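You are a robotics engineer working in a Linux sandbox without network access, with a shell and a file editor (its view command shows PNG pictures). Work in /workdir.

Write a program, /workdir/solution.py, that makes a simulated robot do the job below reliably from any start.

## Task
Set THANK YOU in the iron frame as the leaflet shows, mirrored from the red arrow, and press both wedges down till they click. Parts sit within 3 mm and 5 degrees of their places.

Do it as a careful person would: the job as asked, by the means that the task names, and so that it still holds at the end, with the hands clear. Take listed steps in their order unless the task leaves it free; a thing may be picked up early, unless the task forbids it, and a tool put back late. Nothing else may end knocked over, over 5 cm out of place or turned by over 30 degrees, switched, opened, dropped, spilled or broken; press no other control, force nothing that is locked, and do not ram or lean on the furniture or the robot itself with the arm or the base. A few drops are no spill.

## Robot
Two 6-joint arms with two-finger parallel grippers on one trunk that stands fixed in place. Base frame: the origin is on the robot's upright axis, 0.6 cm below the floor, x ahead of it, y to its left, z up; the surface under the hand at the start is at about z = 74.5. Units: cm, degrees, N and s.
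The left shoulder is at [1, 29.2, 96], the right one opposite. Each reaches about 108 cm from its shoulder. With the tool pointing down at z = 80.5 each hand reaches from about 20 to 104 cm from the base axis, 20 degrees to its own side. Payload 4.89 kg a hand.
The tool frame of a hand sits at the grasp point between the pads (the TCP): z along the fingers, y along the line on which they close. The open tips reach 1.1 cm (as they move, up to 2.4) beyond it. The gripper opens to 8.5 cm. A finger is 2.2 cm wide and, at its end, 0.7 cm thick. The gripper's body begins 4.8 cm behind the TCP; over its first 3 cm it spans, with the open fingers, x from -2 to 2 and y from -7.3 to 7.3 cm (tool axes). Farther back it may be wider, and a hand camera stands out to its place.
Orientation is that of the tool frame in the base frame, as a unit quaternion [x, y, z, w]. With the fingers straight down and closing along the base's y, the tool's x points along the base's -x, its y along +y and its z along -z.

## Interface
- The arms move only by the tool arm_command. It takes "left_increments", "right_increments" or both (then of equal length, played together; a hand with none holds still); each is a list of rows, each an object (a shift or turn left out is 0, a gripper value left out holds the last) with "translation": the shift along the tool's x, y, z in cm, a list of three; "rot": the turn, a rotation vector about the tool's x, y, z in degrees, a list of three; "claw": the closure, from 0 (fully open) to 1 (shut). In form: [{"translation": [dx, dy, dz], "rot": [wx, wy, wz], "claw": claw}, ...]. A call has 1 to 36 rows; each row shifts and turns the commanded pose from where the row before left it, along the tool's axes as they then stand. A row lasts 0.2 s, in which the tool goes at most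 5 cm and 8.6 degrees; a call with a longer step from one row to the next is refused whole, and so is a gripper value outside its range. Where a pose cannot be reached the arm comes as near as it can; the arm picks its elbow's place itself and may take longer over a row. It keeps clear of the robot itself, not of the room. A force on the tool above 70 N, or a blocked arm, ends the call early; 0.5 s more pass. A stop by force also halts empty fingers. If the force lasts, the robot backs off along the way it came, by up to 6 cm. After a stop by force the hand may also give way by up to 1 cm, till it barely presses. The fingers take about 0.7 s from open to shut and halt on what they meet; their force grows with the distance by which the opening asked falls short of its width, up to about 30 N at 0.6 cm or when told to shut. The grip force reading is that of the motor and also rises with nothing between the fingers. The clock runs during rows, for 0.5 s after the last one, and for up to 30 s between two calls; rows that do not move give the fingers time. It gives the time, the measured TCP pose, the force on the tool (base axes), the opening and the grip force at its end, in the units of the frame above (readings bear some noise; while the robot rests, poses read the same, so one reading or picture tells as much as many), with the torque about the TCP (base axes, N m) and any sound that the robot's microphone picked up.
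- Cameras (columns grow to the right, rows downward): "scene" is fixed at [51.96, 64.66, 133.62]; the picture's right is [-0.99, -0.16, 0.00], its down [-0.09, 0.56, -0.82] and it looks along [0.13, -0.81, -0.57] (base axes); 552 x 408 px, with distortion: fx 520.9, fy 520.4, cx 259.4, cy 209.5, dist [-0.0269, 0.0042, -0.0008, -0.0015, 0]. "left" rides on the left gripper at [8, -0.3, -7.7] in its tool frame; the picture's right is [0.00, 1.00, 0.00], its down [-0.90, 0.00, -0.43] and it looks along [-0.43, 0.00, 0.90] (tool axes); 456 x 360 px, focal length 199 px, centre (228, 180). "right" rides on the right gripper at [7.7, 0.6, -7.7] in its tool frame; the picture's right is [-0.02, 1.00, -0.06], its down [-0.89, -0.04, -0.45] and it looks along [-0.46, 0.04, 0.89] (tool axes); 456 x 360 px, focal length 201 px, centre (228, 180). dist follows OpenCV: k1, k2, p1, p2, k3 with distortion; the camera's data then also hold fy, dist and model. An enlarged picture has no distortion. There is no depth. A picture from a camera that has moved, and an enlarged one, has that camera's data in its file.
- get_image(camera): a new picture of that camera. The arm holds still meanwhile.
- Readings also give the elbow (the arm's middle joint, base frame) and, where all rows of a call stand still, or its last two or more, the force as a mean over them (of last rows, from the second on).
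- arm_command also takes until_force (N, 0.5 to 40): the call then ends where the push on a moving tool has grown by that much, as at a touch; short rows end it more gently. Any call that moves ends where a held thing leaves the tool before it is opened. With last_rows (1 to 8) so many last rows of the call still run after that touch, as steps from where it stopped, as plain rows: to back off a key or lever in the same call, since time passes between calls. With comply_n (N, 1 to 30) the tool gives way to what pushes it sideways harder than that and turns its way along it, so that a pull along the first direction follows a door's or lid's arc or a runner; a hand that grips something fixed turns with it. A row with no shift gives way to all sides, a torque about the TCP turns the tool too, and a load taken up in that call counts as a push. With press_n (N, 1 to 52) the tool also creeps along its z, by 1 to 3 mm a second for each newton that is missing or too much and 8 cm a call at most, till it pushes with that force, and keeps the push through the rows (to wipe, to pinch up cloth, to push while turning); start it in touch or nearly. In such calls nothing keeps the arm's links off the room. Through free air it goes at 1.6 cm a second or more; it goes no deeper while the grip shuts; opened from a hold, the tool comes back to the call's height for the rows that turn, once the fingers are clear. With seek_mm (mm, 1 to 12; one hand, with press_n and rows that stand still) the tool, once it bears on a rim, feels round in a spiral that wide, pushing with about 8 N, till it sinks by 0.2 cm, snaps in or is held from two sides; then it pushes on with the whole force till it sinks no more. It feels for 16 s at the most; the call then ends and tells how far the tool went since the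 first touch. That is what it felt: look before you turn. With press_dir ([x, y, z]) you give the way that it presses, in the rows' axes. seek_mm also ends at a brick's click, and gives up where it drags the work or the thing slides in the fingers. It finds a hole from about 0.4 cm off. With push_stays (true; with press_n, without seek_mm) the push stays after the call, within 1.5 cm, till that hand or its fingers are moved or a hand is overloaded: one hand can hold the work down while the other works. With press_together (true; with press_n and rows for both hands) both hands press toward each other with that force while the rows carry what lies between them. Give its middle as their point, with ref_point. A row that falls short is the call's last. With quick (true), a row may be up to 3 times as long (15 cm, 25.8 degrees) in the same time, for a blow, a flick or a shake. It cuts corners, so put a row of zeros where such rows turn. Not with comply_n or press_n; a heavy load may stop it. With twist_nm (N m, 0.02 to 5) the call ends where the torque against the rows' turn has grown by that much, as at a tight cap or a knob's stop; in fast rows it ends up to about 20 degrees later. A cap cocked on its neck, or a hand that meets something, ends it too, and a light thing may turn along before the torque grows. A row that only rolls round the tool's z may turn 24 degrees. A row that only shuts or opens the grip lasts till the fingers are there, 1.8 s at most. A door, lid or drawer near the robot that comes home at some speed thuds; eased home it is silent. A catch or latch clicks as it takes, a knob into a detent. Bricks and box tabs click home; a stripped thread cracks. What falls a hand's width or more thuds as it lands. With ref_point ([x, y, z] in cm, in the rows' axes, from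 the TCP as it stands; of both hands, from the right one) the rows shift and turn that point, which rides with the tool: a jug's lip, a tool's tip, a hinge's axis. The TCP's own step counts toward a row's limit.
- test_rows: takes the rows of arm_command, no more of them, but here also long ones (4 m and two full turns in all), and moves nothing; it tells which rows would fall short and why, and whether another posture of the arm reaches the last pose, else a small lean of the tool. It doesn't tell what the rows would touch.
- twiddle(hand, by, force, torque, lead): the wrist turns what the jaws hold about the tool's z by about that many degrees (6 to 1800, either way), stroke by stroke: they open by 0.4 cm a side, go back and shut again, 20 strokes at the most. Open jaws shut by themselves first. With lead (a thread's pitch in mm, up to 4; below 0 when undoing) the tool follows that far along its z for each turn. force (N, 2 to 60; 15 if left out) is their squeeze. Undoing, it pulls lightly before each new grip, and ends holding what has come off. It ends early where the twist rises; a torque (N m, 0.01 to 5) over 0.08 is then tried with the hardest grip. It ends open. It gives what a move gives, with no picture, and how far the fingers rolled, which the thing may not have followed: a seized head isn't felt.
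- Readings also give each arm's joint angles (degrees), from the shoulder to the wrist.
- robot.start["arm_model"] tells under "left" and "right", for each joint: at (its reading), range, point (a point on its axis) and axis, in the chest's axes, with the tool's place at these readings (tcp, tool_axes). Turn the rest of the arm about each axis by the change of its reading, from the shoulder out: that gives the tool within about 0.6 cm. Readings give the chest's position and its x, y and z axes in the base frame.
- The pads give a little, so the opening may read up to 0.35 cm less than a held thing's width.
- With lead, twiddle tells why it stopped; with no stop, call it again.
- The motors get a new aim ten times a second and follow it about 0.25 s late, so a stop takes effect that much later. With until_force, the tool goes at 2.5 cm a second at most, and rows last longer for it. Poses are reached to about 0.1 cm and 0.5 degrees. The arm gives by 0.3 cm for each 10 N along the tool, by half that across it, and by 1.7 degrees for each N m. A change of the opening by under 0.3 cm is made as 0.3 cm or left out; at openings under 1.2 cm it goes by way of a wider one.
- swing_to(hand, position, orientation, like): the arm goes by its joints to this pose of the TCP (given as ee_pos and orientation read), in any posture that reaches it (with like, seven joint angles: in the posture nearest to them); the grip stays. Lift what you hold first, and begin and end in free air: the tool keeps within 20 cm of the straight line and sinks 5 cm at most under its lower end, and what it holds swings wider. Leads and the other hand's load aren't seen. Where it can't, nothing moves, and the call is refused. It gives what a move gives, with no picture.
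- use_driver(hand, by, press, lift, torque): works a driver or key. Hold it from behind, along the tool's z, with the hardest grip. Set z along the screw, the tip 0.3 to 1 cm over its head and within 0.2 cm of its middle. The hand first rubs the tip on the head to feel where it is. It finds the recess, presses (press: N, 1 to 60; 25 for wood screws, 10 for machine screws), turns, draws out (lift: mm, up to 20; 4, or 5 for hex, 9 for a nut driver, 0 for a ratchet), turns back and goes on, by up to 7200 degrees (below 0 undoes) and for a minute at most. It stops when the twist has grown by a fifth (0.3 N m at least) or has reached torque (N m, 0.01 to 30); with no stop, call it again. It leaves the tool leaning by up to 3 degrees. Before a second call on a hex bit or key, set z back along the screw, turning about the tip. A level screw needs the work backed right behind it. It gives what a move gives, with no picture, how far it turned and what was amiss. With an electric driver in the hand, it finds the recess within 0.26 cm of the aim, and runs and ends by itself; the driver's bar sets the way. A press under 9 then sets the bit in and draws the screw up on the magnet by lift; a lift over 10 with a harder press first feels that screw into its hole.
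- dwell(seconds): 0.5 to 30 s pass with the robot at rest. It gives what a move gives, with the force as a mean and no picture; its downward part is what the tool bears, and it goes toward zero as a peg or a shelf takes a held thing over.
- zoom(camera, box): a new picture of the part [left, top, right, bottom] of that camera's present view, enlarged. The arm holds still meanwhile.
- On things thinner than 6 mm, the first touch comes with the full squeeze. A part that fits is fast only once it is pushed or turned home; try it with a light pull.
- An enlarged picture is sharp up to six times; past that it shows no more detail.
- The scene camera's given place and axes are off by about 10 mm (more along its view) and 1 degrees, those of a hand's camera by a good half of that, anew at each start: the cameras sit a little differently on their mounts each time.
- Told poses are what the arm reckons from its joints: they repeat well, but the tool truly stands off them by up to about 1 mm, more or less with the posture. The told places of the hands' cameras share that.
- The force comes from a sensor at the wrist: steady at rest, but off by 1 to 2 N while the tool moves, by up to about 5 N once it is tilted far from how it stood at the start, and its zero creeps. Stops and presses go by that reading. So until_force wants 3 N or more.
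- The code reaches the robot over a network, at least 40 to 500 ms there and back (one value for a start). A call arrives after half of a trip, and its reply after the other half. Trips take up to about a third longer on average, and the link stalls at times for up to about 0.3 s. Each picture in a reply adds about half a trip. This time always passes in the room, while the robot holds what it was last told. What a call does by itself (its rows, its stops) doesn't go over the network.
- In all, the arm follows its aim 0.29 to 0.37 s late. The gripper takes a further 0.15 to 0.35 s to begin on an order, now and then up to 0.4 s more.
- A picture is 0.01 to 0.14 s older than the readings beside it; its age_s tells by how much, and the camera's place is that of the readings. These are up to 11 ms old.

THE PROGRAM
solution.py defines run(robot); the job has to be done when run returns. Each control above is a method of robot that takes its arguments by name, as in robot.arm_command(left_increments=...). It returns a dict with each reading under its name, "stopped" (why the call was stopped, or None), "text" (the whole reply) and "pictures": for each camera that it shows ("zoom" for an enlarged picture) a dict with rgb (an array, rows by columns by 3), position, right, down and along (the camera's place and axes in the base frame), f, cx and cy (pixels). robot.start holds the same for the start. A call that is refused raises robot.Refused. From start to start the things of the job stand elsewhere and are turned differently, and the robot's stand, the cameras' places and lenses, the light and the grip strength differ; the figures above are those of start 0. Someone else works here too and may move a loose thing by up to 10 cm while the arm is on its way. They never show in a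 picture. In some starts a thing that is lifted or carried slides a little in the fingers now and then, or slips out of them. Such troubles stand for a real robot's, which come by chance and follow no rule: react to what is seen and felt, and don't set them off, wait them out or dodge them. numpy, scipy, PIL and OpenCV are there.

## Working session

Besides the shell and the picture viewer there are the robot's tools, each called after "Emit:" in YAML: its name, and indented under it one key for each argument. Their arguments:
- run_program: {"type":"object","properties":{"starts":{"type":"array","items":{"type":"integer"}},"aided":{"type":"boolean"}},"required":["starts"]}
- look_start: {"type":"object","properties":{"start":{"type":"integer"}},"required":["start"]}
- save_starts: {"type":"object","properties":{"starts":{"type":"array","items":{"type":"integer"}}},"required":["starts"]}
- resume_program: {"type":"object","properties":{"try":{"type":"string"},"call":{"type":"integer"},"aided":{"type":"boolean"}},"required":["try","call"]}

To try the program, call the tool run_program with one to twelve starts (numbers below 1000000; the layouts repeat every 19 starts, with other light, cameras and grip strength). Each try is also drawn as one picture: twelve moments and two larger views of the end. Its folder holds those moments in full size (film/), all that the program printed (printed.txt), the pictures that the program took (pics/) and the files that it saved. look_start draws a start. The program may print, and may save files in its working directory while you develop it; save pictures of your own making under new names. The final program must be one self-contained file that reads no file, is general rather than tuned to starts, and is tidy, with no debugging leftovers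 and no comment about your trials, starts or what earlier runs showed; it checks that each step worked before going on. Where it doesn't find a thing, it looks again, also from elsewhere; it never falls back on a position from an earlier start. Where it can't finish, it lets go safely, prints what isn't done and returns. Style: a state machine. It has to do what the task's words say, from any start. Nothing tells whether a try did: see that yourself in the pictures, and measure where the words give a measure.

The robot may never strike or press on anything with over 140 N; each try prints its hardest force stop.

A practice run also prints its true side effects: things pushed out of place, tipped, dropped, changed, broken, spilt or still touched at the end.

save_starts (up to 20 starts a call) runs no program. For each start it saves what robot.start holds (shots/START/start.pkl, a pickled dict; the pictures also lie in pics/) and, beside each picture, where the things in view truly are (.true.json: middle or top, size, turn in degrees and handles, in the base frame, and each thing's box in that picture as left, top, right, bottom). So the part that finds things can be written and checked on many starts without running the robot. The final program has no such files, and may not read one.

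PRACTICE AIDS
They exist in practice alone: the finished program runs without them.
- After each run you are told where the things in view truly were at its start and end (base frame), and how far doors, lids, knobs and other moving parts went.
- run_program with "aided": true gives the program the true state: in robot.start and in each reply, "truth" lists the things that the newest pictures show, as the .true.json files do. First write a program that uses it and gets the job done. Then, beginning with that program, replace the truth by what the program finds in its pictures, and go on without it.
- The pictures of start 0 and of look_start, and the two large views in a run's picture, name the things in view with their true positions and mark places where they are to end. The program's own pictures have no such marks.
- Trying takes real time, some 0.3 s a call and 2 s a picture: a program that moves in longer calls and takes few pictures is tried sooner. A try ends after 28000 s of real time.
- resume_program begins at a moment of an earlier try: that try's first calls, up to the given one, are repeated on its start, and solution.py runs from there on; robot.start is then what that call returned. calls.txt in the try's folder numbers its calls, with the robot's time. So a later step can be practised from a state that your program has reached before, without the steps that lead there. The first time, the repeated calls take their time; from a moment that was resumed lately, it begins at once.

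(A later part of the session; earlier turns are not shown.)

```bash
cd /workdir && ls && ls dev dev/src tmp && cat build.sh && wc -l dev/src/* && cat dev/src/6_job.py
```

```text
__pycache__
build.sh
dev
mont.py
pics
runs
shots
solution.py
start0
tmp
dev:
base0.py
cases.py
collect.py
debug.py
final.py
fing.py
fit0.py
fit1.py
fit2.py
lib.py
mkresume.py
replay.py
settle.py
src
src_024
versions

dev/src:
1_geometry.py
2_vision.py
3_scene.py
4_arm.py
5_plan.py
6_job.py

tmp:
a.png
a.py
a1.py
a2.py
a3.py
a4.py
all_left0.png
all_left1.png
all_right0.png
all_right1.png
all_scene0.png
all_scene1.png
b.png
b.py
blk.py
blocks0.pkl
c.png
c0.pkl
c1.pkl
cal.pkl
cal0.pkl
calls.py
chan.py
conf_eval.py
e.py
e1.py
ed.py
elbow.py
fr.py
ins.py
last.png
last.py
leaf.png
leaf.py
left.png
low.py
m.png
m38.py
margins.py
mc.py
mc0.txt
mc1.txt
mc2.py
meas.py
o.png
o1.png
o1.txt
o2.png
o2.txt
p0.txt
p1.txt
p2.txt
p62.py
plan.py
plan2.py
plan_after.txt
plan_before.txt
r1.pkl
r2.pkl
rec.pkl
rec_eval.py
ref.png
replay_log.txt
right.png
rim.py
seq.py
spots_eval.py
st.py
st2.py
var1.py
w1.pkl
w2.pkl
#!/bin/bash
cd /workdir
cat dev/src/[0-9]*.py > dev/final.py
if [ "$1" = final ]; then cp dev/final.py solution.py; else cat dev/final.py dev/debug.py > solution.py; fi
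python3 -m py_compile solution.py && wc -l solution.py; python3 -m pyflakes dev/final.py 2>/dev/null; true
  342 dev/src/1_geometry.py
  213 dev/src/2_vision.py
  261 dev/src/3_scene.py
  233 dev/src/4_arm.py
  237 dev/src/5_plan.py
  535 dev/src/6_job.py
 1821 total


# ------------------------------------------------------------------------------------------------
# The job

TABLE_Z = 74.5                           # roughly; only the first search for the frame goes by it
TOUCH = 4.0                              # force that counts as a touch
WEDGE_PROUD = 0.6                        # how high a wedge may stand before it is pressed
ENTRY_OFFSETS = (0.0, 0.04, -0.04, 0.0)  # across the channel, one after another while the part meets the rim
PRESS_FORCES = (15.0, 25.0, 33.0, 40.0, 46.0, 52.0, 57.0, 61.0)
MOST_TRIES, MOST_SETBACKS = 12, 30
CALIBRATION_STATIONS = ((42, 0, -10), (24, 0, -15, 11), (24, 0, -15, -11), (30, -85, 0), (22, 0, 20), (22, 85, 0))
SIDES_TO_LOOK_FROM = ((-45, -15), (45, -15), (0, 5), (-120, -20), (120, -20), (0, -35), (160, -25), (-85, 0), (85, 0))


def patch(pose, half_x, half_y):
    return Box(pose, np.array([half_x, half_y, 0.0]))


class Job:
    """The state machine. Each state is a method that returns the next one, or None at the end."""

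    def __init__(self, robot):
        self.arms = [Arm(robot, "right"), Arm(robot, "left")]
        self.bench = Bench(self.arms)
        self.plan = None
        self.holding = False
        self.doubt = None       # the place to look at if the present step goes wrong
        self.suspects = []      # places where a step went wrong, not yet looked at again
        self.proofread = False  # whether the frame was inspected since its last change
        self.pressed = set()    # the wedges' slots that need no more pressing
        self.tries = Counter()

    def run(self):
        state = self.find_frame
        while state:
            try:
                state = state()
            except (Setback, *UNUSABLE_PICTURE) as setback:
                print(f"Setback in {state.__name__}: {setback}")
                if state == self.finish:
                    return
                state = self.finish if self.exhausted("setbacks", MOST_SETBACKS + 3) else self.recover

    def exhausted(self, what, most):
        self.tries[what] += 1
        return self.tries[what] > most

    # -- Moving and looking

    def held(self):
        return self.plan.part.moved(self.arm.tool @ inverse(self.plan.grasp)) if self.holding else None

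    def travel(self, goal, gap=None):
        route = self.bench.route(self.arm, goal, self.held())
        if route is None:
            raise Setback(f"the {self.arm.side} hand has no clear way")
        self.arm.move(*route, gap=gap)

    def use(self, arm):
        """Makes this arm the working one (None: neither), and rests the other."""
        for other in sorted(self.arms, key=lambda other: other is not self.arm):
            if other is not arm and length(other.position - other.rest[:3, 3]) > 1.0:
                self.arm = other
                self.travel(other.rest)
        self.arm = arm or self.arm

    def arm_for(self, point):
        if self.holding:
            return self.arm
        return min(self.arms, key=lambda arm: length(point - arm.base) - 10.0 * (arm is self.arm))

    def look_from(self, area, distance, yaw, pitch, aside=0.0):
        """A view of the area, or None if the hand cannot get there; `yaw` counts from the frame's y axis."""
        frame = self.bench.frame
        target = area.pose[:3, 3] + aside * frame.pose[:3, 0]
        tool = self.arm.vantage(target, distance, bearing(frame.pose[:3, 1]) + yaw, pitch)
        route = self.bench.route(self.arm, tool, self.held())
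        if route is None:
            return None
        try:
            self.arm.move(*route, gap=None if self.holding else FULL_GAP)
        except OutOfReach:
            return None
        return self.arm.look(area).without([self.held().box().corners()] if self.holding else [])

    def views_of(self, area, distance, pitch, spread=35.0):
        self.use(self.arm_for(area.pose[:3, 3]))
        views = (self.look_from(area, distance, yaw, pitch) for yaw in (-spread, spread, 0.0))
        views = list(itertools.islice(filter(None, views), 2))
        if len(views) < 2:
            raise Setback("there is no place to look from")
        return views

    def track_frame(self, views, search=True):
        """Measures where the frame is now; with `search`, also if it was moved far."""
        bench, last = self.bench, self.bench.frame

        def fitted(guess):
            parts = bench.loose + [guess.seat(slot) for slot in bench.filled] + [self.held()] * self.holding
            covers = [part.box().corners() for part in parts]
            return fit(guess, [view.without(covers) for view in views], FAR_REACHES, RESTING_POSE)

        frame = fitted(last)
        if search and frame.quality < 0.85:
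            yaws = bearing(last.pose[:3, 0]) + np.arange(-60.0, 61.0, 4.0)
            moved = fitted(match_frame(views[0], last.position, 13.0, yaws, [last.scale]))
            frame = moved if moved.quality > frame.quality + 0.08 else frame
        if frame.quality < (0.4 if length(frame.position - last.position) < 0.3 else 0.6):
            raise Setback("the frame is not where it was")
        bench.frame = frame

    def measure_grasp(self, view):
        """Measures how the part sits between the fingers now."""
        tool, part = self.arm.tool, self.held()
        if abs(self.arm.gap - self.plan.width) > 0.4:
            raise Setback(f"the {part.kind} has slipped")
        rated, others = {}, self.bench.others()
        slides = itertools.product((0.0, -20.0, 20.0), (0.0, -0.6, 0.6), (0.0, 0.6), [SLID_POSE])
        for pitch, x, z, freedom in [(0.0, 0.0, 0.0, HELD_POSE), *slides]:
            position = part.position + tool[:3, :3] @ (x, 0.0, z)
            guess = part.moved(placed(turn(*tool[:3, 1] * pitch) @ part.pose, position))
            found = fit(guess, [self.bench.isolated(view, guess, others)], FAR_REACHES, freedom, tool[:3, :3])
            rated[found] = mismatch(found, self.bench.isolated(view, found, others))
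            if rated[found] < GOOD_MATCH and found.quality > 0.75:
                break
        found = min(rated, key=rated.get)
        if rated[found] > FAIR_MATCH:
            self.arm.failures.append((self.plan.goal @ self.plan.grasp, 1.5))
            raise Setback(f"the part in the hand does not look like the {part.kind}")
        self.plan = self.plan._replace(grasp=inverse(found.pose) @ tool)

    def identify(self, point):
        """Looks at a spot from more and more sides, until it is clear which part lies there, and how."""
        bench, scale = self.bench, self.bench.frame.scale
        planes = grounds(bench.board, bench.frame, point, [EDGE_SLOPE])
        usual = [*resting_guesses(WIDTHS, UPRIGHT, planes, scale), *resting_guesses([WEDGE], TOPPLED, planes, scale)]
        planes = grounds(bench.board, bench.frame, point, [EDGE_SLOPE, STEEP_SLOPE])
        self.use(self.arm_for(point))
        area, views, part, wrong = patch(shift(point), 4.5, 4.5), [], None, 1.0
        for view in filter(None, (self.look_from(area, 26.0, *side) for side in SIDES_TO_LOOK_FROM)):
            views.append(view)
            if len(views) < 2:
                continue
            part, wrong, lead = bench.recognise(views, point, usual)
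            if wrong > GOOD_MATCH:
                fallen = resting_guesses(bench.missing(), UPRIGHT + TOPPLED, planes, scale)
                part, wrong, lead = bench.recognise(views, point, filter(None, [part, *fallen]))
            if (wrong < GOOD_MATCH and lead > CLEAR_LEAD) or wrong > 2 * FAIR_MATCH or len(views) == 5:
                break
        return part if wrong < FAIR_MATCH and part.quality > 0.2 else None

    def take_stock(self, views, area):
        """Brings the list of loose parts up to date within the area."""
        bench = self.bench
        views = [view.without([bench.leaflet.corners()[1::2]]) for view in views]
        spots = Spots(views, area, bench.board, bench.frame)
        bench.loose = [part for part in bench.loose if not spots.lacks(part)]
        blanks = list(bench.blanks)
        while True:
            covers = [part.box().grown(0.4).corners() for part in bench.others()]
            spots = Spots([view.without(covers) for view in views], area, bench.board, bench.frame)
            points = [point for point in spots.middles() if all(length(point - blank) > 2.5 for blank in blanks)]
            if not points:
                bench.blanks = [blank for blank in blanks if bench.board.plan_distance(blank) > 4.0]
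                return
            point = min(points, key=lambda point: length(point - self.arm.base))
            if part := self.identify(point):
                bench.loose.append(part)
            else:
                blanks.append(point)

    def over_board(self, point):
        """The board's axes at the height of the parts' middles, over this point."""
        board = self.bench.board
        return placed(board.pose, np.append(point[:2], board.pose[2, 3] + 1.6))

    def seat(self):
        """The pose that the held part is to have in the frame."""
        twins = self.bench.frame.seat(self.plan.slot).twins()
        return max(twins, key=lambda twin: twin[:3, 0] @ self.plan.goal[:3, 0])

    def over_seat(self):
        return self.bench.carried(self.plan.part.moved(self.seat())) @ self.plan.grasp

    def can_leave_at(self, pose):
        """Whether hand and arm have room to leave the part at this pose, held as it is."""
        costs = self.bench.grasp_costs(self.plan.part, pose, only(self.plan), in_frame=bool(self.plan.slot), margin=0.0)
        return np.isfinite(costs[self.arms.index(self.arm), 0])

    def has_clicked(self, slot):
        seat = self.bench.frame.seat(slot).position
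        return any(length((place - seat)[:2]) < 2.5 for arm in self.arms for place in arm.clicks)

    def let_go(self, play):
        """Opens the fingers a little and draws the hand back."""
        self.arm.open_to(self.arm.gap + play)
        self.holding = False
        self.arm.move(self.arm.aim @ shift(-UP * HOVER), step=1.5)

    def get_clear(self):
        """Lifts the hand out from among the parts, letting go of whatever it was not meant to hold."""
        arm = self.arm
        rise = self.bench.frame.position[2] + 7.0 - arm.position[2]
        if rise > 2.0 and not self.holding:
            arm.open_to(arm.gap + RELEASE_PLAY * (arm.claw == 1.0))
            arm.move(arm.aim @ shift(-UP * 2.0), step=1.0)
        if rise > 0.0:
            arm.move(arm.within_reach(shift(UP * rise) @ arm.aim), step=1.5)

    # -- States

    def find_frame(self):
        """Looks down on the table from one place after another until the frame with its arrow shows."""
        right, left = self.arms
        for arm, x, y in ((right, 48, -12), (left, 48, 12), (right, 40, -40), (left, 40, 40)):
            self.use(arm)
            arm.move(hand_pose([x, y, 113.0], 0.0, 5.0), gap=FULL_GAP)
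            ahead = np.array([x + 17.0, y, TABLE_Z + 2.0])
            guess = match_frame(arm.look(patch(shift(ahead), 30.0, 55.0)), ahead, (25.0, 42.0), range(0, 180, 6), [1.0])
            if guess.quality < 0.3:
                continue
            arm.move(arm.vantage(guess.position, 40.0, arm.heading(guess.position), 5.0))
            view = arm.look(patch(guess.pose, 14.0, 10.5))
            frame = fit_frame_afresh(view, guess)
            self.bench.frame = turned_to_arrow(view, frame) if frame.quality > 0.5 else None
            if self.bench.frame:
                return self.calibrate
        raise Setback("the frame with its red arrow is not to be seen")

    def calibrate(self):
        """Views of the frame from several places tell its size and how each camera sits on its hand."""
        bench = self.bench
        for index, arm in enumerate(sorted(self.arms, key=lambda arm: length(arm.base - bench.frame.position))):
            self.use(arm)
            arm.offset, sightings = np.eye(4), []
            area = patch(bench.frame.pose, 12.5, 8.5)
            for view in filter(None, (self.look_from(area, *station) for station in CALIBRATION_STATIONS)):
                frame = fit_frame_afresh(view, bench.frame)
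                if frame.quality > 0.7:
                    sightings.append((view, frame))
            if len(sightings) < 5:
                raise Setback("the frame is not where it was")
            arm.offset, bench.frame, misses = solve_hand_eye(sightings, scale_known=index > 0)
            if misses.max() > 0.4:
                raise Setback("the views of the frame disagree")
            arm.white = np.median([iron_colour(*sighting) for sighting in sightings], axis=0)
        return self.survey

    def survey(self):
        """Finds the board, the leaflet that the hands have to keep off, and the loose parts."""
        bench = self.bench
        areas = [patch(bench.frame.pose @ shift([x, 0.0, 0.0]), 19.0, 22.0) for x in (-27.0, 0.0, 27.0)]
        near, middle, far = areas[::-1 if self.arm.side == "right" else 1]
        views = self.views_of(near, 40.0, -8.0) + self.views_of(middle, 40.0, -8.0)
        behind = patch(bench.frame.pose @ shift([0.0, 24.0, 9.0]) @ turn(x=90.0 - LEAFLET_LEAN), 34.0, 18.0)
        leaflet_views = self.views_of(behind, 42.0, -30.0, spread=20.0)
        views += self.views_of(far, 40.0, -8.0)
        self.track_frame(self.views_of(patch(bench.frame.pose, 22.0, 18.0), 36.0, -8.0))
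        bench.board = find_board(views, bench.frame)
        bench.leaflet = bench.board and find_leaflet(leaflet_views, bench.board)
        if bench.leaflet is None:
            raise Setback("the board or the leaflet is not to be seen")
        self.take_stock(views, patch(self.over_board(bench.board.pose[:3, 3]), *bench.board.half[:2] + 4.0))
        return self.choose

    def choose(self):
        """Decides on the next step, in the leaflet's order."""
        bench = self.bench
        if any(slot.kind == WEDGE and slot not in self.pressed for slot in bench.filled):
            return self.press
        slot = next((slot for slot in SLOTS if slot not in bench.filled), None)
        if not self.proofread and (slot is None or (slot.kind == WEDGE and not self.pressed)):
            return self.inspect
        if slot is None:
            return self.finish
        for part in bench.loose:
            if bench.is_seated(part, slot, WEDGE_PROUD * (slot.kind == WEDGE)):
                bench.forget(part)
                bench.filled.append(slot)
                return self.choose
        if self.exhausted(slot, MOST_TRIES) or self.tries["setbacks"] > MOST_SETBACKS:
            return self.finish
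        parts = [part for part in bench.loose if part.kind == slot.kind]
        if not parts:
            return self.search if self.proofread else self.inspect
        self.plan = bench.next_move(parts, slot)
        if self.plan is None:
            self.doubt = parts[0].position
            raise Setback(f"there is no way to take the {slot.kind}")
        return self.pick

    def search(self):
        """Looks over the board and its surroundings until the next part turns up."""
        bench = self.bench
        kind = next(slot.kind for slot in SLOTS if slot not in bench.filled)
        if self.exhausted(("search", kind), 3):
            return self.finish
        if self.tries["search", kind] > 1:
            bench.loose, bench.blanks = [], []
        for x, y in itertools.product((-1.0, 0.0, 1.0), (-0.9, 0.9)):
            middle = self.over_board(carry(bench.board.pose, bench.board.half * (x, y, 0.0)))
            self.take_stock(self.views_of(patch(middle, 23.0, 21.0), 42.0, -12.0), patch(middle, 19.0, 16.0))
            if self.tries["search", kind] == 1 and any(part.kind == kind for part in bench.loose):
                break
        return self.choose

    def pick(self):
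        """Checks that the part still lies as it did, grips it and lifts it."""
        bench, (_, arm, known, grasp, width, _, _) = self.bench, self.plan
        self.use(arm)
        self.doubt = known.position
        self.travel(known.pose @ grasp @ shift(-UP * HOVER), gap=width + PICK_PLAY)
        part = bench.confirm(known, [arm.look(patch(shift(known.position), 4.0, 4.0))])
        if part is None or length(part.position - known.position) > 0.6:
            arm.failures.append((known.pose @ grasp, 1.5))
            raise Setback(f"the {known.kind} does not lie as it did")
        tool = part.pose @ grasp
        arm.move(tool @ shift(-UP * 2.6), step=1.5)
        touched = arm.feel(tool[:3, 3] - arm.position, TOUCH + 1.0, step=0.25)
        if not touched or length(tool[:3, 3] - arm.position) < 0.3:
            arm.open_to(0.0)
        extent = np.ptp(part.box().corners() @ tool[:3, 1])
        if arm.claw < 1.0 or not width - 0.35 < arm.gap < extent + 0.35:
            arm.failures.append((tool, 1.5))
            raise Setback(f"the fingers did not get hold of the {part.kind}")
        bench.forget(known)
        self.plan = self.plan._replace(part=part, grasp=inverse(part.pose) @ arm.tool, width=arm.gap)
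        self.holding, self.proofread = True, False
        arm.move(bench.carried(part) @ grasp, step=1.5)
        return self.bring if self.plan.slot else self.set_down

    def set_down(self):
        """Puts the part on the board, from where it can be taken in a better way or by the other hand."""
        bench, (_, arm, part, grasp, _, goal, _) = self.bench, self.plan
        self.doubt = goal[:3, 3]
        self.travel(bench.carried(part.moved(goal)) @ grasp)
        with contextlib.suppress(Setback):
            self.measure_grasp(arm.look(self.held().box().grown(0.7)))
        if arm.gap < EMPTY_GAP:
            raise Setback(f"the {part.kind} has slipped out")
        if length(turn_vector(inverse(grasp) @ self.plan.grasp)) > 5.0 and not self.can_leave_at(goal):
            raise Setback(f"the {part.kind} has turned in the fingers")
        arm.move(shift(UP * 3.0) @ goal @ self.plan.grasp, step=1.5)
        if arm.feel(-UP * 1.9, TOUCH + 1.0, step=0.3):
            raise Setback(f"the {part.kind} met something or slipped on its way down")
        arm.feel(-UP * 1.4, TOUCH, step=0.1)
        bench.loose.append(part.moved(goal))
        self.let_go(PICK_PLAY)
        self.doubt = None
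        return self.look_round if self.suspects else self.choose

    def bring(self):
        """Carries the part to an end of its row, and sees there how it is held and how the frame lies."""
        bench, arm = self.bench, self.arm
        along, tool = bench.frame.pose[:3, 0], self.over_seat()
        end = -(FRAME_HALF[0] + 0.7) * np.sign(along @ tool[:3, 0])
        self.travel(arm.within_reach(shift(along * (end - self.plan.slot.x) * bench.frame.scale) @ tool))
        self.doubt = self.seat()[:3, 3]
        self.measure_grasp(arm.look(self.held().box().grown(0.7)))
        self.track_frame([arm.look(patch(bench.frame.pose, 13.0, 9.0))])
        if not self.can_leave_at(self.seat()):
            raise Setback(f"the {self.plan.part.kind} cannot be put in as it is held")
        return self.insert

    def insert(self):
        """Lowers the part into its channel, short of its neighbour, and slides it up to that."""
        bench, arm, slot = self.bench, self.arm, self.plan.slot
        depth = CHANNEL_DEPTH * bench.frame.scale
        short, clear = (0.12, 0.9) if slot.kind == WEDGE else (0.55, 0.35)

        def entry():
            return shift(bench.frame.pose[:3, :3] @ (-short, 0.0, depth + clear)) @ self.seat() @ self.plan.grasp

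        def height():
            return self.held().position[2] - bench.frame.position[2]

        def outside():
            return height() > depth - 0.2

        def measure_channel():
            self.track_frame([arm.look(Box(self.held().pose, np.array([5.0, 5.0, 1.3])))], search=False)

        arm.move(self.over_seat(), shift(UP * 1.6) @ entry())
        drop = bench.drop_heights((self.seat() @ self.plan.grasp)[None], self.plan.width)[0]
        if not arm.feel(-UP * 1.6, 2 * TOUCH, step=0.4):
            measure_channel()
            for aside in ENTRY_OFFSETS:
                if outside():
                    arm.settle(shift(aside * bench.frame.pose[:3, 1]) @ entry())
                    arm.feel(-UP * (height() - drop), TOUCH, step=0.1)
                if outside():
                    arm.feel(-UP * (height() - drop), 2 * TOUCH, step=0.1)
            if outside():
                arm.seek(TOUCH + 2.0)
                arm.move(shift(UP * max(drop - height(), 0.05)) @ arm.aim)
                measure_channel()
        if outside():
            self.tries["insert", slot] += 1
            if self.tries["insert", slot] % 3 == 0:
                raise Setback(f"the {slot.kind} does not enter its channel")
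            arm.move(shift(UP * 1.6) @ entry(), self.over_seat(), step=1.5)
            return self.bring
        along = bench.frame.pose[:3, 0]
        for _ in range(3):
            if (way := along @ (self.seat()[:3, 3] - self.held().position)) > 0.1:
                arm.feel(along * (way + PLAY), TOUCH + 1.0, step=0.1)
        if height() > drop + 0.2:
            arm.feel(-UP * (height() - drop), TOUCH, step=0.1)
        self.let_go(RELEASE_PLAY)
        return self.check_seat

    def check_seat(self):
        bench, slot = self.bench, self.plan.slot
        seat = bench.frame.seat(slot)
        view, proud = self.arm.look(patch(seat.pose, 4.5, 4.0)), WEDGE_PROUD * (slot.kind == WEDGE)
        parts = (bench.confirm(seat.moved(shift(UP * rise) @ seat.pose), [view]) for rise in sorted({0.0, proud}))
        if not any(part and bench.is_seated(part, slot, proud) for part in parts):
            raise Setback(f"the {slot.kind} does not seem to sit in its place")
        bench.filled.append(slot)
        self.doubt = None
        return self.choose

    def press(self):
        """Presses a wedge home with the shut fingers, harder and harder until it clicks."""
        bench = self.bench
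        slot = next(slot for slot in bench.filled if slot.kind == WEDGE and slot not in self.pressed)
        if self.exhausted(("press", slot), 3):
            self.pressed.add(slot)
            return self.choose
        self.use(self.arm_for(bench.frame.seat(slot).position))
        arm, self.doubt, self.proofread = self.arm, bench.frame.seat(slot).position, False

        def over_wedge(rise):
            point = bench.frame.seat(slot).world([-0.45, 0.0, 1.1]) + UP * (tip_reach(0.0) + rise)
            tools = [hand_pose(point, bearing(bench.frame.pose[:3, 0]) + yaw) for yaw in (0, 180)]
            return max(tools, key=lambda tool: tool[:3, 0] @ arm.tool[:3, 0])

        self.travel(over_wedge(4.0), gap=0.0)
        self.track_frame([arm.look(patch(bench.frame.pose, 13.0, 9.0))])
        arm.move(over_wedge(4.0), over_wedge(WEDGE_PROUD + 0.6), step=2.0)
        if not arm.feel(-UP * (WEDGE_PROUD + 1.1), TOUCH):
            raise Setback("the fingers find no wedge to press")
        touch = arm.aim
        for force in PRESS_FORCES:
            arm.push(force)
            if self.has_clicked(slot):
                self.pressed.add(slot)
                break
        arm.move(touch, over_wedge(5.0), step=1.0)
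        if slot not in self.pressed:
            raise Setback("the wedge did not click")
        return self.choose

    def inspect(self):
        """Checks all that is in the frame; what is amiss, and all after it in its row, counts as loose again."""
        bench = self.bench

        def sits(slot, views):
            part = bench.confirm(bench.frame.seat(slot), views)
            return part and bench.is_seated(part, slot)

        self.track_frame(views := self.views_of(patch(bench.frame.pose, 11.5, 8.0), 30.0, -8.0))
        for slot in bench.filled:
            seat = bench.frame.seat(slot)
            if sits(slot, views) or sits(slot, self.views_of(patch(seat.pose, 4.5, 4.5), 24.0, -15.0, spread=70.0)):
                continue
            if stray := self.identify(seat.world(UP * (INK_Z + 1.2))):
                bench.loose.append(stray)
                return self.choose
            undone = [other for other in bench.filled if other.y == slot.y and other.x <= slot.x]
            bench.filled = [other for other in bench.filled if other not in undone]
            if self.pressed.intersection(undone):
                return self.finish
            bench.loose += map(bench.frame.seat, undone)
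            self.doubt = seat.position
            raise Setback(f"the {slot.kind} does not seem to sit in its place")
        self.proofread = True
        return self.choose

    def recover(self):
        """Gets the hand clear; a part on its way to the frame is set down before the hand rises to look."""
        arm = self.arm
        arm.aim = arm.tool
        if self.bench.leaflet is None:
            return self.finish if self.exhausted("starts", 3) else self.find_frame
        if self.doubt is not None:
            self.suspects.append(self.doubt)
            self.doubt = None
        if self.holding:
            arm.command([arm.aim] * 4)
            if arm.gap < EMPTY_GAP:
                self.suspects.append(self.held().position)
                self.holding = False
        self.get_clear()
        return self.unload if self.holding and self.plan.slot else self.look_round

    def look_round(self):
        """Looks again at the frame, and wherever something went wrong."""
        bench = self.bench
        self.track_frame(self.views_of(patch(bench.frame.pose, 22.0, 18.0), 36.0, -8.0))
        for place, part in itertools.product(self.suspects, bench.loose):
            in_frame = bench.frame.box().plan_distance(part.position) < 0
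            if length((part.position - place)[:2]) < (SAME_PLACE if in_frame else 5.0):
                bench.forget(part)
        while self.suspects:
            middle = self.over_board(self.suspects.pop(0))
            self.take_stock(self.views_of(patch(middle, 18.0, 18.0), 38.0, -12.0), patch(middle, 13.0, 13.0))
        return self.unload if self.holding else self.choose

    def unload(self):
        """Chooses a place on the board for the part in the hand."""
        plan = self.bench.plan_set_down(self.plan._replace(width=self.arm.gap))
        if plan is None:
            return self.finish
        self.plan = plan
        return self.set_down

    def finish(self):
        """Tells what is done, lets go of anything that is still held, and takes the hands away."""
        filled = self.bench.filled
        undone = [f"the {slot.kind} is not in its place" for slot in SLOTS if slot not in filled]
        undone += ["a wedge has not clicked" for slot in filled if slot.kind == WEDGE and not self.has_clicked(slot)]
        print("Not done: " + "; ".join(undone) if undone else "THANK YOU is set, and both wedges have clicked.")
        if self.holding:
            self.arm.feel(-UP * (self.held().position[2] - self.bench.board.pose[2, 3]), TOUCH, step=0.3)
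            self.let_go(PICK_PLAY)
        if self.bench.leaflet is not None:
            self.get_clear()
        self.use(None)


def run(robot):
    Job(robot).run()
```

```bash
cd /workdir && cat dev/src/2_vision.py dev/src/5_plan.py
```

```text
# ------------------------------------------------------------------------------------------------
# Vision

FINE = 0.0  # a search for edges within two pixels only
UNUSABLE_PICTURE = (ValueError, IndexError, ArithmeticError, cv2.error)  # what a fit to an empty view may raise


class View:
    """A picture with its pinhole camera; `seen` is false where something known hides the scene."""

    def __init__(self, rgb, pose, f, centre, white, seen=None):
        self.rgb, self.pose, self.f, self.centre, self.white = rgb, pose, f, np.array(centre), white
        self.position, self.axes = pose[:3, 3], pose[:3, :3]
        self.seen = np.ones(rgb.shape[:2], np.uint8) if seen is None else seen

    def project(self, points):
        local = (points - self.position) @ self.axes
        return self.f * local[..., :2] / np.maximum(local[..., 2:], 0.5) + self.centre

    def density(self, points):
        """Pixels to the centimetre at these points."""
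        return self.f / np.maximum((points - self.position) @ self.axes[:, 2], 0.5)

    def at_level(self, pixels, z):
        """Where the rays through these pixels reach the height z."""
        rays = at_height((np.atleast_2d(pixels) - self.centre) / self.f, 1.0) @ self.axes.T
        return self.position + rays * (z - self.position[2]) / rays[:, 2:]

    def without(self, bodies):
        """The view less what the convex hulls of these sets of points cover."""
        seen = self.seen.copy()
        for points in bodies:
            fill(seen, [hull(self.project(points))], 0)
        return View(self.rgb, self.pose, self.f, self.centre, self.white, seen)

    def facing(self, plane, half, density):
        """The view resampled to look squarely at a rectangle about the origin of the pose `plane`."""
        pose = placed(plane @ turn(x=180), self.position)
        local = carry(inverse(pose), plane[:3, 3])
        size = np.round(2 * density * np.asarray(half)).astype(int)
        f, centre = density * local[2], (size - 1) / 2 - density * local[:2]
        own, new = (np.array([[k, 0, c[0]], [0, k, c[1]], [0, 0, 1]]) for k, c in
                    ((self.f, self.centre), (f, centre)))
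        warp = own @ self.axes.T @ pose[:3, :3] @ inverse(new)
        blurred = cv2.GaussianBlur(self.rgb, (0, 0), max(0.3, 0.3 * self.density(plane[:3, 3]) / density))
        rgb, seen = (cv2.warpPerspective(image, warp, tuple(size), flags=cv2.INTER_LINEAR | cv2.WARP_INVERSE_MAP)
                     for image in (blurred, self.seen))
        return View(rgb, pose, f, centre, self.white, seen)

    @staticmethod
    def pick(image, pixels, interpolation=cv2.INTER_NEAREST):
        grid = pixels.reshape(len(pixels), -1, 2).astype(np.float32)
        return cv2.remap(image, grid, None, interpolation).reshape(pixels.shape[:-1] + image.shape[2:])

    @cached_property
    def layers(self):
        """Per pixel: how much it looks like wood or brass, and like the board; its log lightness and warmth."""
        red, green, blue = cv2.split(np.log(self.rgb / self.white.astype(np.float32) + 6.0))
        yellow = np.clip((np.minimum(green - blue, 0.7 * (red - blue)) - 0.08) / 0.2, 0, 1)
        bright = np.log(self.rgb[..., :2].mean(axis=2) + 6.0)
        glare = np.clip((bright - max(bright.max(), np.log(200.0)) + 0.15) / 0.07, 0, 1).astype(np.float32)
        yellow = np.maximum(yellow, 0.5 * glare)
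        board = np.clip((green - red - 0.05) / 0.12, 0, 1) * (1 - yellow)
        return cv2.merge([yellow, board, (red + green + blue) / 3, red - blue])

    def find_edges(self, points, normals, rises, reach):
        """How far along the normals (cm) the picture's edges lie, and which of them were found."""
        density = self.density(points)
        span = np.ceil(max(2.0, reach * np.median(density)))
        stride = max(0.5, span / 16)
        steps = np.arange(-span - 2 * stride, span + 2.1 * stride, stride)
        lines = self.project(points)[:, None] + normals[:, None] * steps[:, None]
        rows = np.arange(len(points))
        if reach == FINE:
            profile = self.pick(self.rgb, lines, cv2.INTER_LINEAR)
            contrast = length(profile[:, 4:] - profile[:, :-4]) / 9.0
        else:
            profile = self.pick(self.layers, lines, cv2.INTER_LINEAR)[rows, :, np.minimum(rises, LIGHT)]
            contrast = (profile[:, 4:] - profile[:, :-4]) / 0.1
        seen = self.pick(self.seen, lines)
        contrast = contrast * seen[:, 4:] * seen[:, :-4]
        steps = steps[2:-2]
        best = np.clip((contrast * (1 - 0.4 * np.abs(steps) / span)).argmax(axis=1), 1, len(steps) - 2)
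        before, peak, after = (contrast[rows, best + side] for side in (-1, 0, 1))
        between = 0.5 * (before - after) / np.minimum(before - 2 * peak + after, -1e-6)
        found = (peak > 1.0) & (np.abs(between) < 2.0) & ((rises != PLAIN) | (reach == FINE))
        return (steps[best] + stride * between) / density, found

    def visible_outline(self, thing):
        points, normals, rises = thing.outline(self)
        if len(points) == 0:
            return points, normals, rises
        across = self.project(points)[:, None] + normals[:, None] * np.array([[-3.0], [3.0]])
        keep = self.pick(self.seen, across).all(axis=1)
        return points[keep], normals[keep], rises[keep]


# How far a fit may move a model: x, y, z (cm), turns about them (radians), log scale.
ANY_POSE = np.array([1.0, 1.0, 1.0, 0.4, 0.4, 0.4, 1e-6])
LEVEL_POSE = np.array([2.0, 2.0, 3.0, 0.02, 0.02, 0.2, 1e-6])
RESTING_POSE = np.array([1.0, 1.0, 0.1, 1e-6, 1e-6, 0.3, 1e-6])
HELD_POSE = np.array([1.0, 0.1, 1.0, 0.002, 0.004, 0.02, 1e-6])  # in the tool's axes
SLID_POSE = np.array([1.0, 0.1, 1.0, 0.002, 0.4, 0.02, 1e-6])
NEARBY_POSE = np.array([0.1, 0.1, 0.05, 0.002, 0.002, 0.02, 1e-6])
ANY_SIZE = np.array([0.0, 0.0, 0.0, 0.0, 0.0, 0.0, 0.1])
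FAR_REACHES = (0.6, 0.45, 0.3, 0.2, 0.1, FINE, FINE)
NEAR_REACHES = (0.2, 0.1, FINE, FINE)


def fit(thing, views, reaches, freedom, axes=np.eye(3)):
    """Pulls the model's outline onto the edges in the views, looking as far as each reach in turn."""
    total = np.zeros(7)
    for reach in reaches:
        slopes, misses, tolerances, expected = [], [], [], 0
        for view in views:
            points, normals, rises = view.visible_outline(thing)
            if len(points) == 0:
                continue
            expected += len(points)
            miss, found = view.find_edges(points, normals, rises, reach)
            points, normals = points[found], normals[found]
            rays = (view.project(points) - view.centre) / view.f
            push = np.column_stack([normals, -(normals * rays).sum(axis=1)]) @ view.axes.T
            arms = points - thing.position
            slopes.append(np.column_stack([push @ axes, np.cross(arms, push) @ axes, (arms * push).sum(axis=1)]))
            misses.append(miss[found])
            tolerances.append(np.maximum(0.03, 1.2 / view.density(points)))
        if sum(map(len, misses)) < 15:
            return type(thing)(thing.kind, thing.pose, thing.scale)
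        slopes, misses, tolerances = np.vstack(slopes), np.concatenate(misses), np.concatenate(tolerances)
        noise = np.maximum(reach, tolerances)
        step = np.zeros(7)
        for softness in (1.0, 0.5, 0.3, 0.3):
            weights = 1 / (1 + ((misses - slopes @ step) / (softness * noise)) ** 2) / (2 * noise) ** 2
            step = np.linalg.solve(slopes.T @ (slopes * weights[:, None]) + np.diag(freedom ** -2),
                                   slopes.T @ (misses * weights) - total / freedom ** 2)
        total += step
        pose = placed(turn(*np.degrees(axes @ step[3:6])) @ thing.pose, thing.position + axes @ step[:3])
        thing = thing.moved(pose, thing.scale * np.exp(step[6]))
        thing.quality = np.count_nonzero(np.abs(misses - slopes @ step) < tolerances) / expected
    return thing


def match_frame(view, centre, reach, yaws, scales):
    """The likeliest frame within `reach` of `centre`: iron with light channels, and green around it."""
    density, size = 3.0, 15.0
    flat = view.facing(shift(centre), np.add(reach, (size, size)), density)
    small = view.facing(shift(centre), (size, size), density)
    board = np.where(flat.seen, flat.layers[..., GREEN], 0.4).astype(np.float32)
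    light = flat.layers[..., LIGHT].copy()

    def contrast(image, high, low):
        return cv2.matchTemplate(image, (high / high.sum() - low / low.sum()).astype(np.float32), cv2.TM_CCORR)

    best = None
    for yaw, scale in itertools.product(yaws, scales):
        frame = Frame("frame", shift(centre) @ turn(z=yaw), scale)
        labels = frame.paint(small)
        around = ndimage.binary_dilation(labels, iterations=4) & (labels == 0)
        scores = (contrast(board, around, labels == 1)
                  + 0.3 * np.tanh(contrast(light, labels == 2, labels == 1)))
        _, score, _, (column, row) = cv2.minMaxLoc(scores)
        if best is None or score > best.quality:
            offset = np.array([column - (scores.shape[1] - 1) / 2, (scores.shape[0] - 1) / 2 - row, 0]) / density
            best = Frame("frame", shift(offset) @ frame.pose, scale, score)
    return best


def fit_frame_afresh(view, guess):
    """Fits the frame where its place and its distance are known to a few centimetres only."""
    yaws = bearing(guess.pose[:3, 0]) + np.array([-4.0, 0.0, 4.0])
    match = match_frame(view, guess.position, 4.5, yaws, guess.scale * np.linspace(0.84, 1.16, 11))
    position = view.position + (match.position - view.position) * guess.scale / match.scale
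    return fit(guess.moved(placed(match.pose, position)), [view], (0.8,) + FAR_REACHES, LEVEL_POSE)


def turned_to_arrow(view, frame):
    """The frame, turned so that its model's arrow lies on the red one; None if there is none."""
    options = [frame, frame.moved(frame.pose @ turn(z=180))]
    patch = ARROW + at_height(SQUARE * 0.12, 0.0)
    colours = [view.pick(view.rgb, view.project(option.world(patch))).mean(axis=0) + 6.0 for option in options]
    redness = [np.log(red / green) for red, green, _ in colours]
    return options[int(np.argmax(redness))] if abs(redness[0] - redness[1]) > 0.12 else None


def iron_colour(view, frame):
    """The colour cast that the grey frame has in this view."""
    grey = ndimage.binary_erosion(frame.paint(view) * view.seen, iterations=3) & (view.rgb.max(axis=2) < 240)
    colour = view.rgb[grey].mean(axis=0)
    return colour / colour.mean()


def solve_hand_eye(sightings, scale_known):
    """The camera's offset and the frame that explain the fits of one frame from several places."""
    marks = at_height(np.vstack([SQUARE * FRAME_HALF, SQUARE * FRAME_HALF / 2]), 0.0)
    first = sightings[0][1]

    def unpack(x):
        pose = shift(first.position + x[6:9]) @ turn(z=bearing(first.pose[:3, 0]) + x[9])
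        return shift(x[:3]) @ turn(*x[3:6]), first.moved(pose, first.scale + x[10])

    def misses(x):
        offset, frame = unpack(x)
        points = frame.world(marks)
        return np.array([(view.project(carry(view.pose @ inverse(view.pose @ offset), points))
                          - view.project(seen.world(marks))) / view.density(seen.position)
                         for view, seen in sightings])

    restraint = np.array([0.02] * 6 + [0.0] * 4 + [100.0 * scale_known])
    solution = least_squares(lambda x: np.append(misses(x), restraint * x), np.zeros(11), loss="soft_l1", f_scale=0.02)
    return (*unpack(solution.x), length(misses(solution.x)).mean(axis=1))


# ------------------------------------------------------------------------------------------------
# Planning

PICK_PLAY, RELEASE_PLAY = 1.0, 0.5  # how much wider than a part the fingers open
HOVER = 4.5                         # how far back from a grasp the hand stops to look
CARRY_HEIGHT = 4.8                  # of a carried part's lowest corner over the board
TIP_MARGIN = 0.18                   # between the fingertips and the frame
AMPLE_ROOM = 1.4                    # round the hand
WRIST_RADIUS = 7.0
WRIST_HEADROOM = 6.0                # kept free under the forearm's end, which swings out over the side tables
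BRINK = 10.0                        # the strip along the board's front from which a part may roll off the table
FULL_DEPTH, MIDDLE_DEPTH, LEAST_DEPTH = (0.1, 0.0), (-0.2, 0.6), (-0.45, 2.0)  # tips past a part's middle, cost
BRINK_COST, TYPEFACE_COST, REGRASP_COST, FAILURE_COST = 0.4, 2.0, 3.0, 4.0
DETOURS = ((2.0, 0.0), (4.0, 0.0), (5.0, 2.0), (12.0, 4.8), (24.0, 9.6))  # upward, and away from the leaflet
HAND_SPHERES = np.array([(0.0, 4.3, -4.3, 3.2), (0.0, -4.3, -4.3, 3.2), (0.0, 0.0, -9.0, 4.8), (0.0, 0.0, -13.5, 5.0),
                         (0.0, 0.0, -18.0, 5.2), (8.8, 0.0, -9.5, 4.0), (5.0, 0.0, -11.0, 3.5)])

Grasps = namedtuple("Grasps", "tools widths costs")  # the tool's poses in the part's axes
Plan = namedtuple("Plan", "cost arm part grasp width goal slot")  # with no slot, the goal is on the board


@lru_cache(maxsize=None)
def all_grasps(kind, scale):
    """Grasps across each pair of faces, from all round, more or less deep and off the middle."""
    size = 2 * scale * part_shape(kind).half
    ways = [(turn(z=yaw), size[int(yaw % 180 == 0)], 0.0) for yaw in range(0, 360, 90)]
    ways += [(shift(UP * (size[2] / 2 - scale)) @ turn(x=roll), size[2], TYPEFACE_COST) for roll in (90, -90)]
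    entries = []
    for (axes, width, extra), pitch, (depth, cost), aside in itertools.product(
            ways, range(0, 360, 15), (FULL_DEPTH, MIDDLE_DEPTH, LEAST_DEPTH), (0.0, -0.55, 0.55)):
        tool = axes @ HAND_DOWN @ turn(y=pitch) @ shift([aside, 0.0, depth - tip_reach(width)])
        entries.append((tool, width, cost + extra + 0.5 * abs(aside)))
    return Grasps(*map(np.array, zip(*entries)))


@lru_cache(maxsize=64)
def hand_spheres(gap, play):
    """Rows of (x, y, z, radius) in the tool's axes that cover the hand as it shuts by `play` to `gap`."""
    rows = []
    for back, half_width, thickness in ((0.0, 1.12, 0.75), (0.6, 0.85, 1.4), (1.2, 1.12, 0.8), (1.4, 0.85, 1.45),
                                        (2.4, 1.1, 1.6), (4.2, 1.7, 3.8)):
        for x, y in itertools.product(np.linspace(-1, 1, 5), np.linspace(0, 1, 4)):
            if abs(x) == 1 or y == 1:
                rows += [(x * half_width, side * (gap / 2 + y * (thickness + play / 2)), tip_reach(gap) - back, 0.0)
                         for side in (1, -1)]
    return np.vstack([rows, HAND_SPHERES])


def carry_all(poses, points):
    return points @ poses[:, :3, :3].transpose(0, 2, 1) + poses[:, None, :3, 3]


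class Bench(Scene):
    """The scene, and the moves that are possible in it."""

    def __init__(self, arms):
        super().__init__()
        self.arms = arms

    def carried(self, part):
        """The pose of the part straight above where it is, at the height for carrying."""
        rise = self.board.top() + CARRY_HEIGHT - part.box().bottom()
        return shift(UP * max(rise, 1.0)) @ part.pose

    def obstacles(self, arm, part=None, with_frame=True):
        table = Box(self.board.pose @ shift(-UP * (self.board.half[2] + 50.0)), np.array([200.0, 200.0, 50.0]))
        boxes = [table, self.board] + [other.box() for other in self.others(part)] + [self.frame.box()] * with_frame
        boxes.append(self.leaflet.grown(0.4))
        return boxes + [box for other in self.arms if other is not arm for box in other.resting_bulk()]

    @staticmethod
    def clearance(arm, tools, spheres, obstacles):
        """For each tool pose, the room between the hand or wrist and the obstacles; none if out of reach."""
        spare, wrist, joint = arm.posture(tools)
        joints = np.stack([wrist, joint, joint - UP * WRIST_HEADROOM], axis=1)
        points = np.concatenate([carry_all(tools, spheres[:, :3]), joints], axis=1)
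        radii = np.append(spheres[:, 3], [WRIST_RADIUS] * 3)
        middles = points.mean(axis=0)
        spreads, lows = length(points - middles).max(axis=0) + radii, points[..., 2].min(axis=0) - radii
        room = np.where(spare > 0, AMPLE_ROOM, 0.0)
        for box in obstacles:
            near = (box.distance(middles) < spreads + AMPLE_ROOM) & (lows < box.top() + AMPLE_ROOM)
            if near.any():
                room = np.minimum(room, (box.distance(points[:, near]) - radii[near]).min(axis=1))
        return room

    def route(self, arm, goal, load=None):
        """Poses that lead the hand, with the part `load` in it, into free air and on to the goal; or None."""
        if self.leaflet is None:
            return [goal]
        spheres = hand_spheres(arm.gap, 0.0)
        if load:
            spheres = np.vstack([spheres, at_height(carry(inverse(arm.tool), load.box().corners()), 0.0)])

        def detour(rise, retreat):
            away = shift(rise * UP - retreat * self.board.pose[:3, 1])
            poses = [away @ arm.aim] + arm.path(away @ arm.aim, away @ goal, 3.0)[::-4][::-1]
            return [arm.within_reach(pose) for pose in poses] + [goal]

        for stations in itertools.chain([[goal]], itertools.starmap(detour, DETOURS)):
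            poses = [pose for leg in zip([arm.aim] + stations, stations) for pose in arm.path(*leg, 2.0)]
            rooms = self.clearance(arm, np.array([arm.aim] + poses), spheres, self.obstacles(arm))
            least = min(rooms[0], rooms[-1]) - 0.2
            if rooms.min() > least and rooms[np.argmax(rooms > 0):].min() > 0:
                return stations
        return None

    def drop_heights(self, tools, width):
        """How far over its seat the part has to be let go so that the fingertips stay off the frame."""
        tips = np.array([[-1.1, 0.0, tip_reach(width)], [1.1, 0.0, tip_reach(width)]])
        return np.maximum(self.frame.position[2] + TIP_MARGIN - carry_all(tools, tips)[..., 2].min(axis=1), 0.0)

    def grasp_costs(self, part, pose, grasps, in_frame=False, margin=0.08):
        """For each arm and grasp, the cost of taking or leaving the part at this pose; infinite if impossible."""
        costs = np.full((len(self.arms), len(grasps.tools)), np.inf)
        tools = pose @ grasps.tools
        lean = np.degrees(np.arccos(np.clip(-tools[:, 2, 2], -1.0, 1.0)))
        for width in set(grasps.widths):
            chosen = np.flatnonzero((grasps.widths == width) & (lean < 62.0))
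            base, low = grasps.costs[chosen] + (lean[chosen] / 30.0) ** 2, tools[chosen]
            if in_frame:
                drop = self.drop_heights(low, width)
                low[:, 2, 3] += drop
                fits = (drop < 0.62) & (lean[chosen] < 35.0) & (np.abs(grasps.tools[chosen, 1, 1]) > 0.9)
                base += np.where(fits, 4.0 * drop ** 2 + (lean[chosen] / 20.0) ** 4, np.inf)
            if not np.isfinite(base).any():
                continue
            spheres = hand_spheres(width, RELEASE_PLAY if in_frame else PICK_PLAY)
            for index, arm in enumerate(self.arms):
                obstacles = self.obstacles(arm, part, with_frame=not in_frame)
                ways = (low, low @ shift(-UP * 1.5), low @ shift(-UP * HOVER), shift(UP * (CARRY_HEIGHT + 1.0)) @ low)
                room = np.min([self.clearance(arm, way, spheres, obstacles) for way in ways], axis=0)
                spare, _, joint = arm.posture(low)
                total = (base + 4.0 * np.maximum(0.55 - room, 0.0) + 0.3 * np.maximum(4.0 - spare, 0.0)
                         + length(joint - arm.base) / 60.0 + FAILURE_COST * arm.failures_near(low))
                costs[index, chosen] = np.where(room > margin, total, np.inf)
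        return costs

    def into_brink(self, points):
        return np.maximum(BRINK - self.board.half[1] - carry(inverse(self.board.pose), points)[..., 1], 0.0)

    def free_spots(self, part):
        """A few places on the board with room to set the part down: near it, and within both arms' reach."""
        half = self.board.half
        points = carry(self.board.pose, [(x, y, half[2]) for x in np.arange(4.0 - half[0], half[0] - 4.0)
                                         for y in np.arange(4.0 - half[1], half[1] - 4.0)])
        room = np.min([thing.box().plan_distance(points) for thing in self.others(part) + [self.frame]], axis=0)
        room -= length(part.box().half)
        points, cramp = points[room > 0.5], 8.0 * np.maximum(3.5 - room[room > 0.5], 0.0)
        spots = []
        way = length(points - self.frame.position) + 0.5 * length(points - part.position)
        stretch = 2.0 * np.max([length(points - arm.base) for arm in self.arms], axis=0)
        risk = 8.0 * self.into_brink(points)
        for costs in (way + risk, stretch + risk, way + risk, stretch, stretch):
            spots += [point for point in points[np.argsort(costs + cramp)]
                      if all(length(point - spot) > 7.0 for spot in spots)][:1]
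        return spots

    def stops(self, part, faces, grasps):
        """Poses in which the part could be set down on the board, and the grasps' costs there."""
        poses, costs = [], [np.zeros((0, len(self.arms), len(grasps.tools)))]
        for (rank, spot), face, yaw in itertools.product(enumerate(self.free_spots(part)), faces, range(0, 360, 45)):
            poses.append(placed(self.frame.pose, spot) @ turn(z=yaw) @ resting(part.kind, part.scale, face))
            extra = 0.1 * rank + BRINK_COST * self.into_brink(spot)
            costs.append(self.grasp_costs(part, poses[-1], grasps)[None] + extra)
        return poses, np.concatenate(costs)

    def plan(self, part, slot):
        """The first move on the cheapest way into the slot (with no slot: to any free place), or None."""
        grasps, toppled = all_grasps(part.kind, part.scale), tilt(part.pose) >= 45.0
        start = self.grasp_costs(part, part.pose, grasps)
        if slot:
            poses = self.frame.seat(slot).twins()
            costs = np.array([self.grasp_costs(part, pose, grasps, in_frame=True) for pose in poses])
        else:
            poses, costs = self.stops(part, UPRIGHT + TOPPLED if toppled else UPRIGHT, grasps)
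        useful = (grasps.costs == MIDDLE_DEPTH[1]) | toppled
        for row in (*start, *costs.min(axis=0, initial=np.inf), *(start + costs).min(axis=0, initial=np.inf)):
            useful[np.argsort(row)[:12]] = True
        grasps, start, costs = Grasps(*(field[useful] for field in grasps)), start[:, useful], costs[..., useful]
        ends = len(poses)
        for faces, enough in ((UPRIGHT, 2.0 * REGRASP_COST), (SIDEWAYS, 6.0 * REGRASP_COST), (None, np.inf)):
            remaining = np.where(np.arange(len(poses)) < ends, 0.0, np.inf)
            for _ in range(3):
                onward = (costs + remaining[:, None, None]).min(axis=0)
                remaining[ends:] = REGRASP_COST + (costs[ends:] + onward).min(axis=(1, 2))
            totals = start + costs + remaining[:, None, None]
            if totals.min(initial=np.inf) < enough or faces is None or np.isinf(start).all():
                break
            more_poses, more_costs = self.stops(part, faces, grasps)
            poses, costs = poses + more_poses, np.concatenate([costs, more_costs])
        if np.isinf(totals).all():
            return None
        goal, arm, grasp = np.unravel_index(totals.argmin(), totals.shape)
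        return Plan(totals.min(), self.arms[arm], part, grasps.tools[grasp], grasps.widths[grasp], poses[goal],
                    slot if goal < ends else None)

    def next_move(self, parts, slot):
        """A move that clears the slot, brings one of the parts nearer to it, or makes room to take one; or None."""
        def nearness(other, thing):
            return thing.box().distance(other.world(other.shape.edges.points)).min()

        in_the_way = [other for other in self.loose if nearness(other, self.frame.seat(slot)) < 0.8]
        strangers = [other for other in in_the_way if other not in parts]
        movers = strangers or in_the_way or parts
        neighbours = [other for other in self.loose
                      if other not in movers and other.kind not in SPARES and nearness(other, movers[0]) < 3.0]
        for options in ((self.plan(part, None if strangers else slot) for part in movers),
                        (self.plan(part, None) for part in neighbours),
                        (self.plan_by_edges(part) for part in movers)):
            if plans := list(filter(None, options)):
                return min(plans, key=lambda plan: plan.cost)
        return None

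    def plan_by_edges(self, part):
        """A move to the board that takes a part that is stuck aslant as though it lay level; or None."""
        level = part.levelled()
        slant = inverse(level.pose) @ part.pose
        sag = shift(UP * (level.box().bottom() - part.box().bottom()))
        plan = self.plan(level, None)
        return plan and plan._replace(part=part, grasp=inverse(slant) @ plan.grasp, goal=sag @ plan.goal @ slant)

    def plan_set_down(self, plan):
        """The plan changed to end on the board, for a part that is already in the hand; or None."""
        as_it_hangs = placed(HAND_DOWN @ inverse(plan.grasp), np.zeros(3))
        for faces in (UPRIGHT + TOPPLED, [as_it_hangs]):
            poses, costs = self.stops(plan.part, faces, only(plan))
            costs = costs[:, self.arms.index(plan.arm), 0]
            if np.isfinite(costs).any():
                return plan._replace(goal=poses[costs.argmin()], slot=None)
        return None


def only(plan):
    return Grasps(plan.grasp[None], np.array([plan.width]), np.zeros(1))
```

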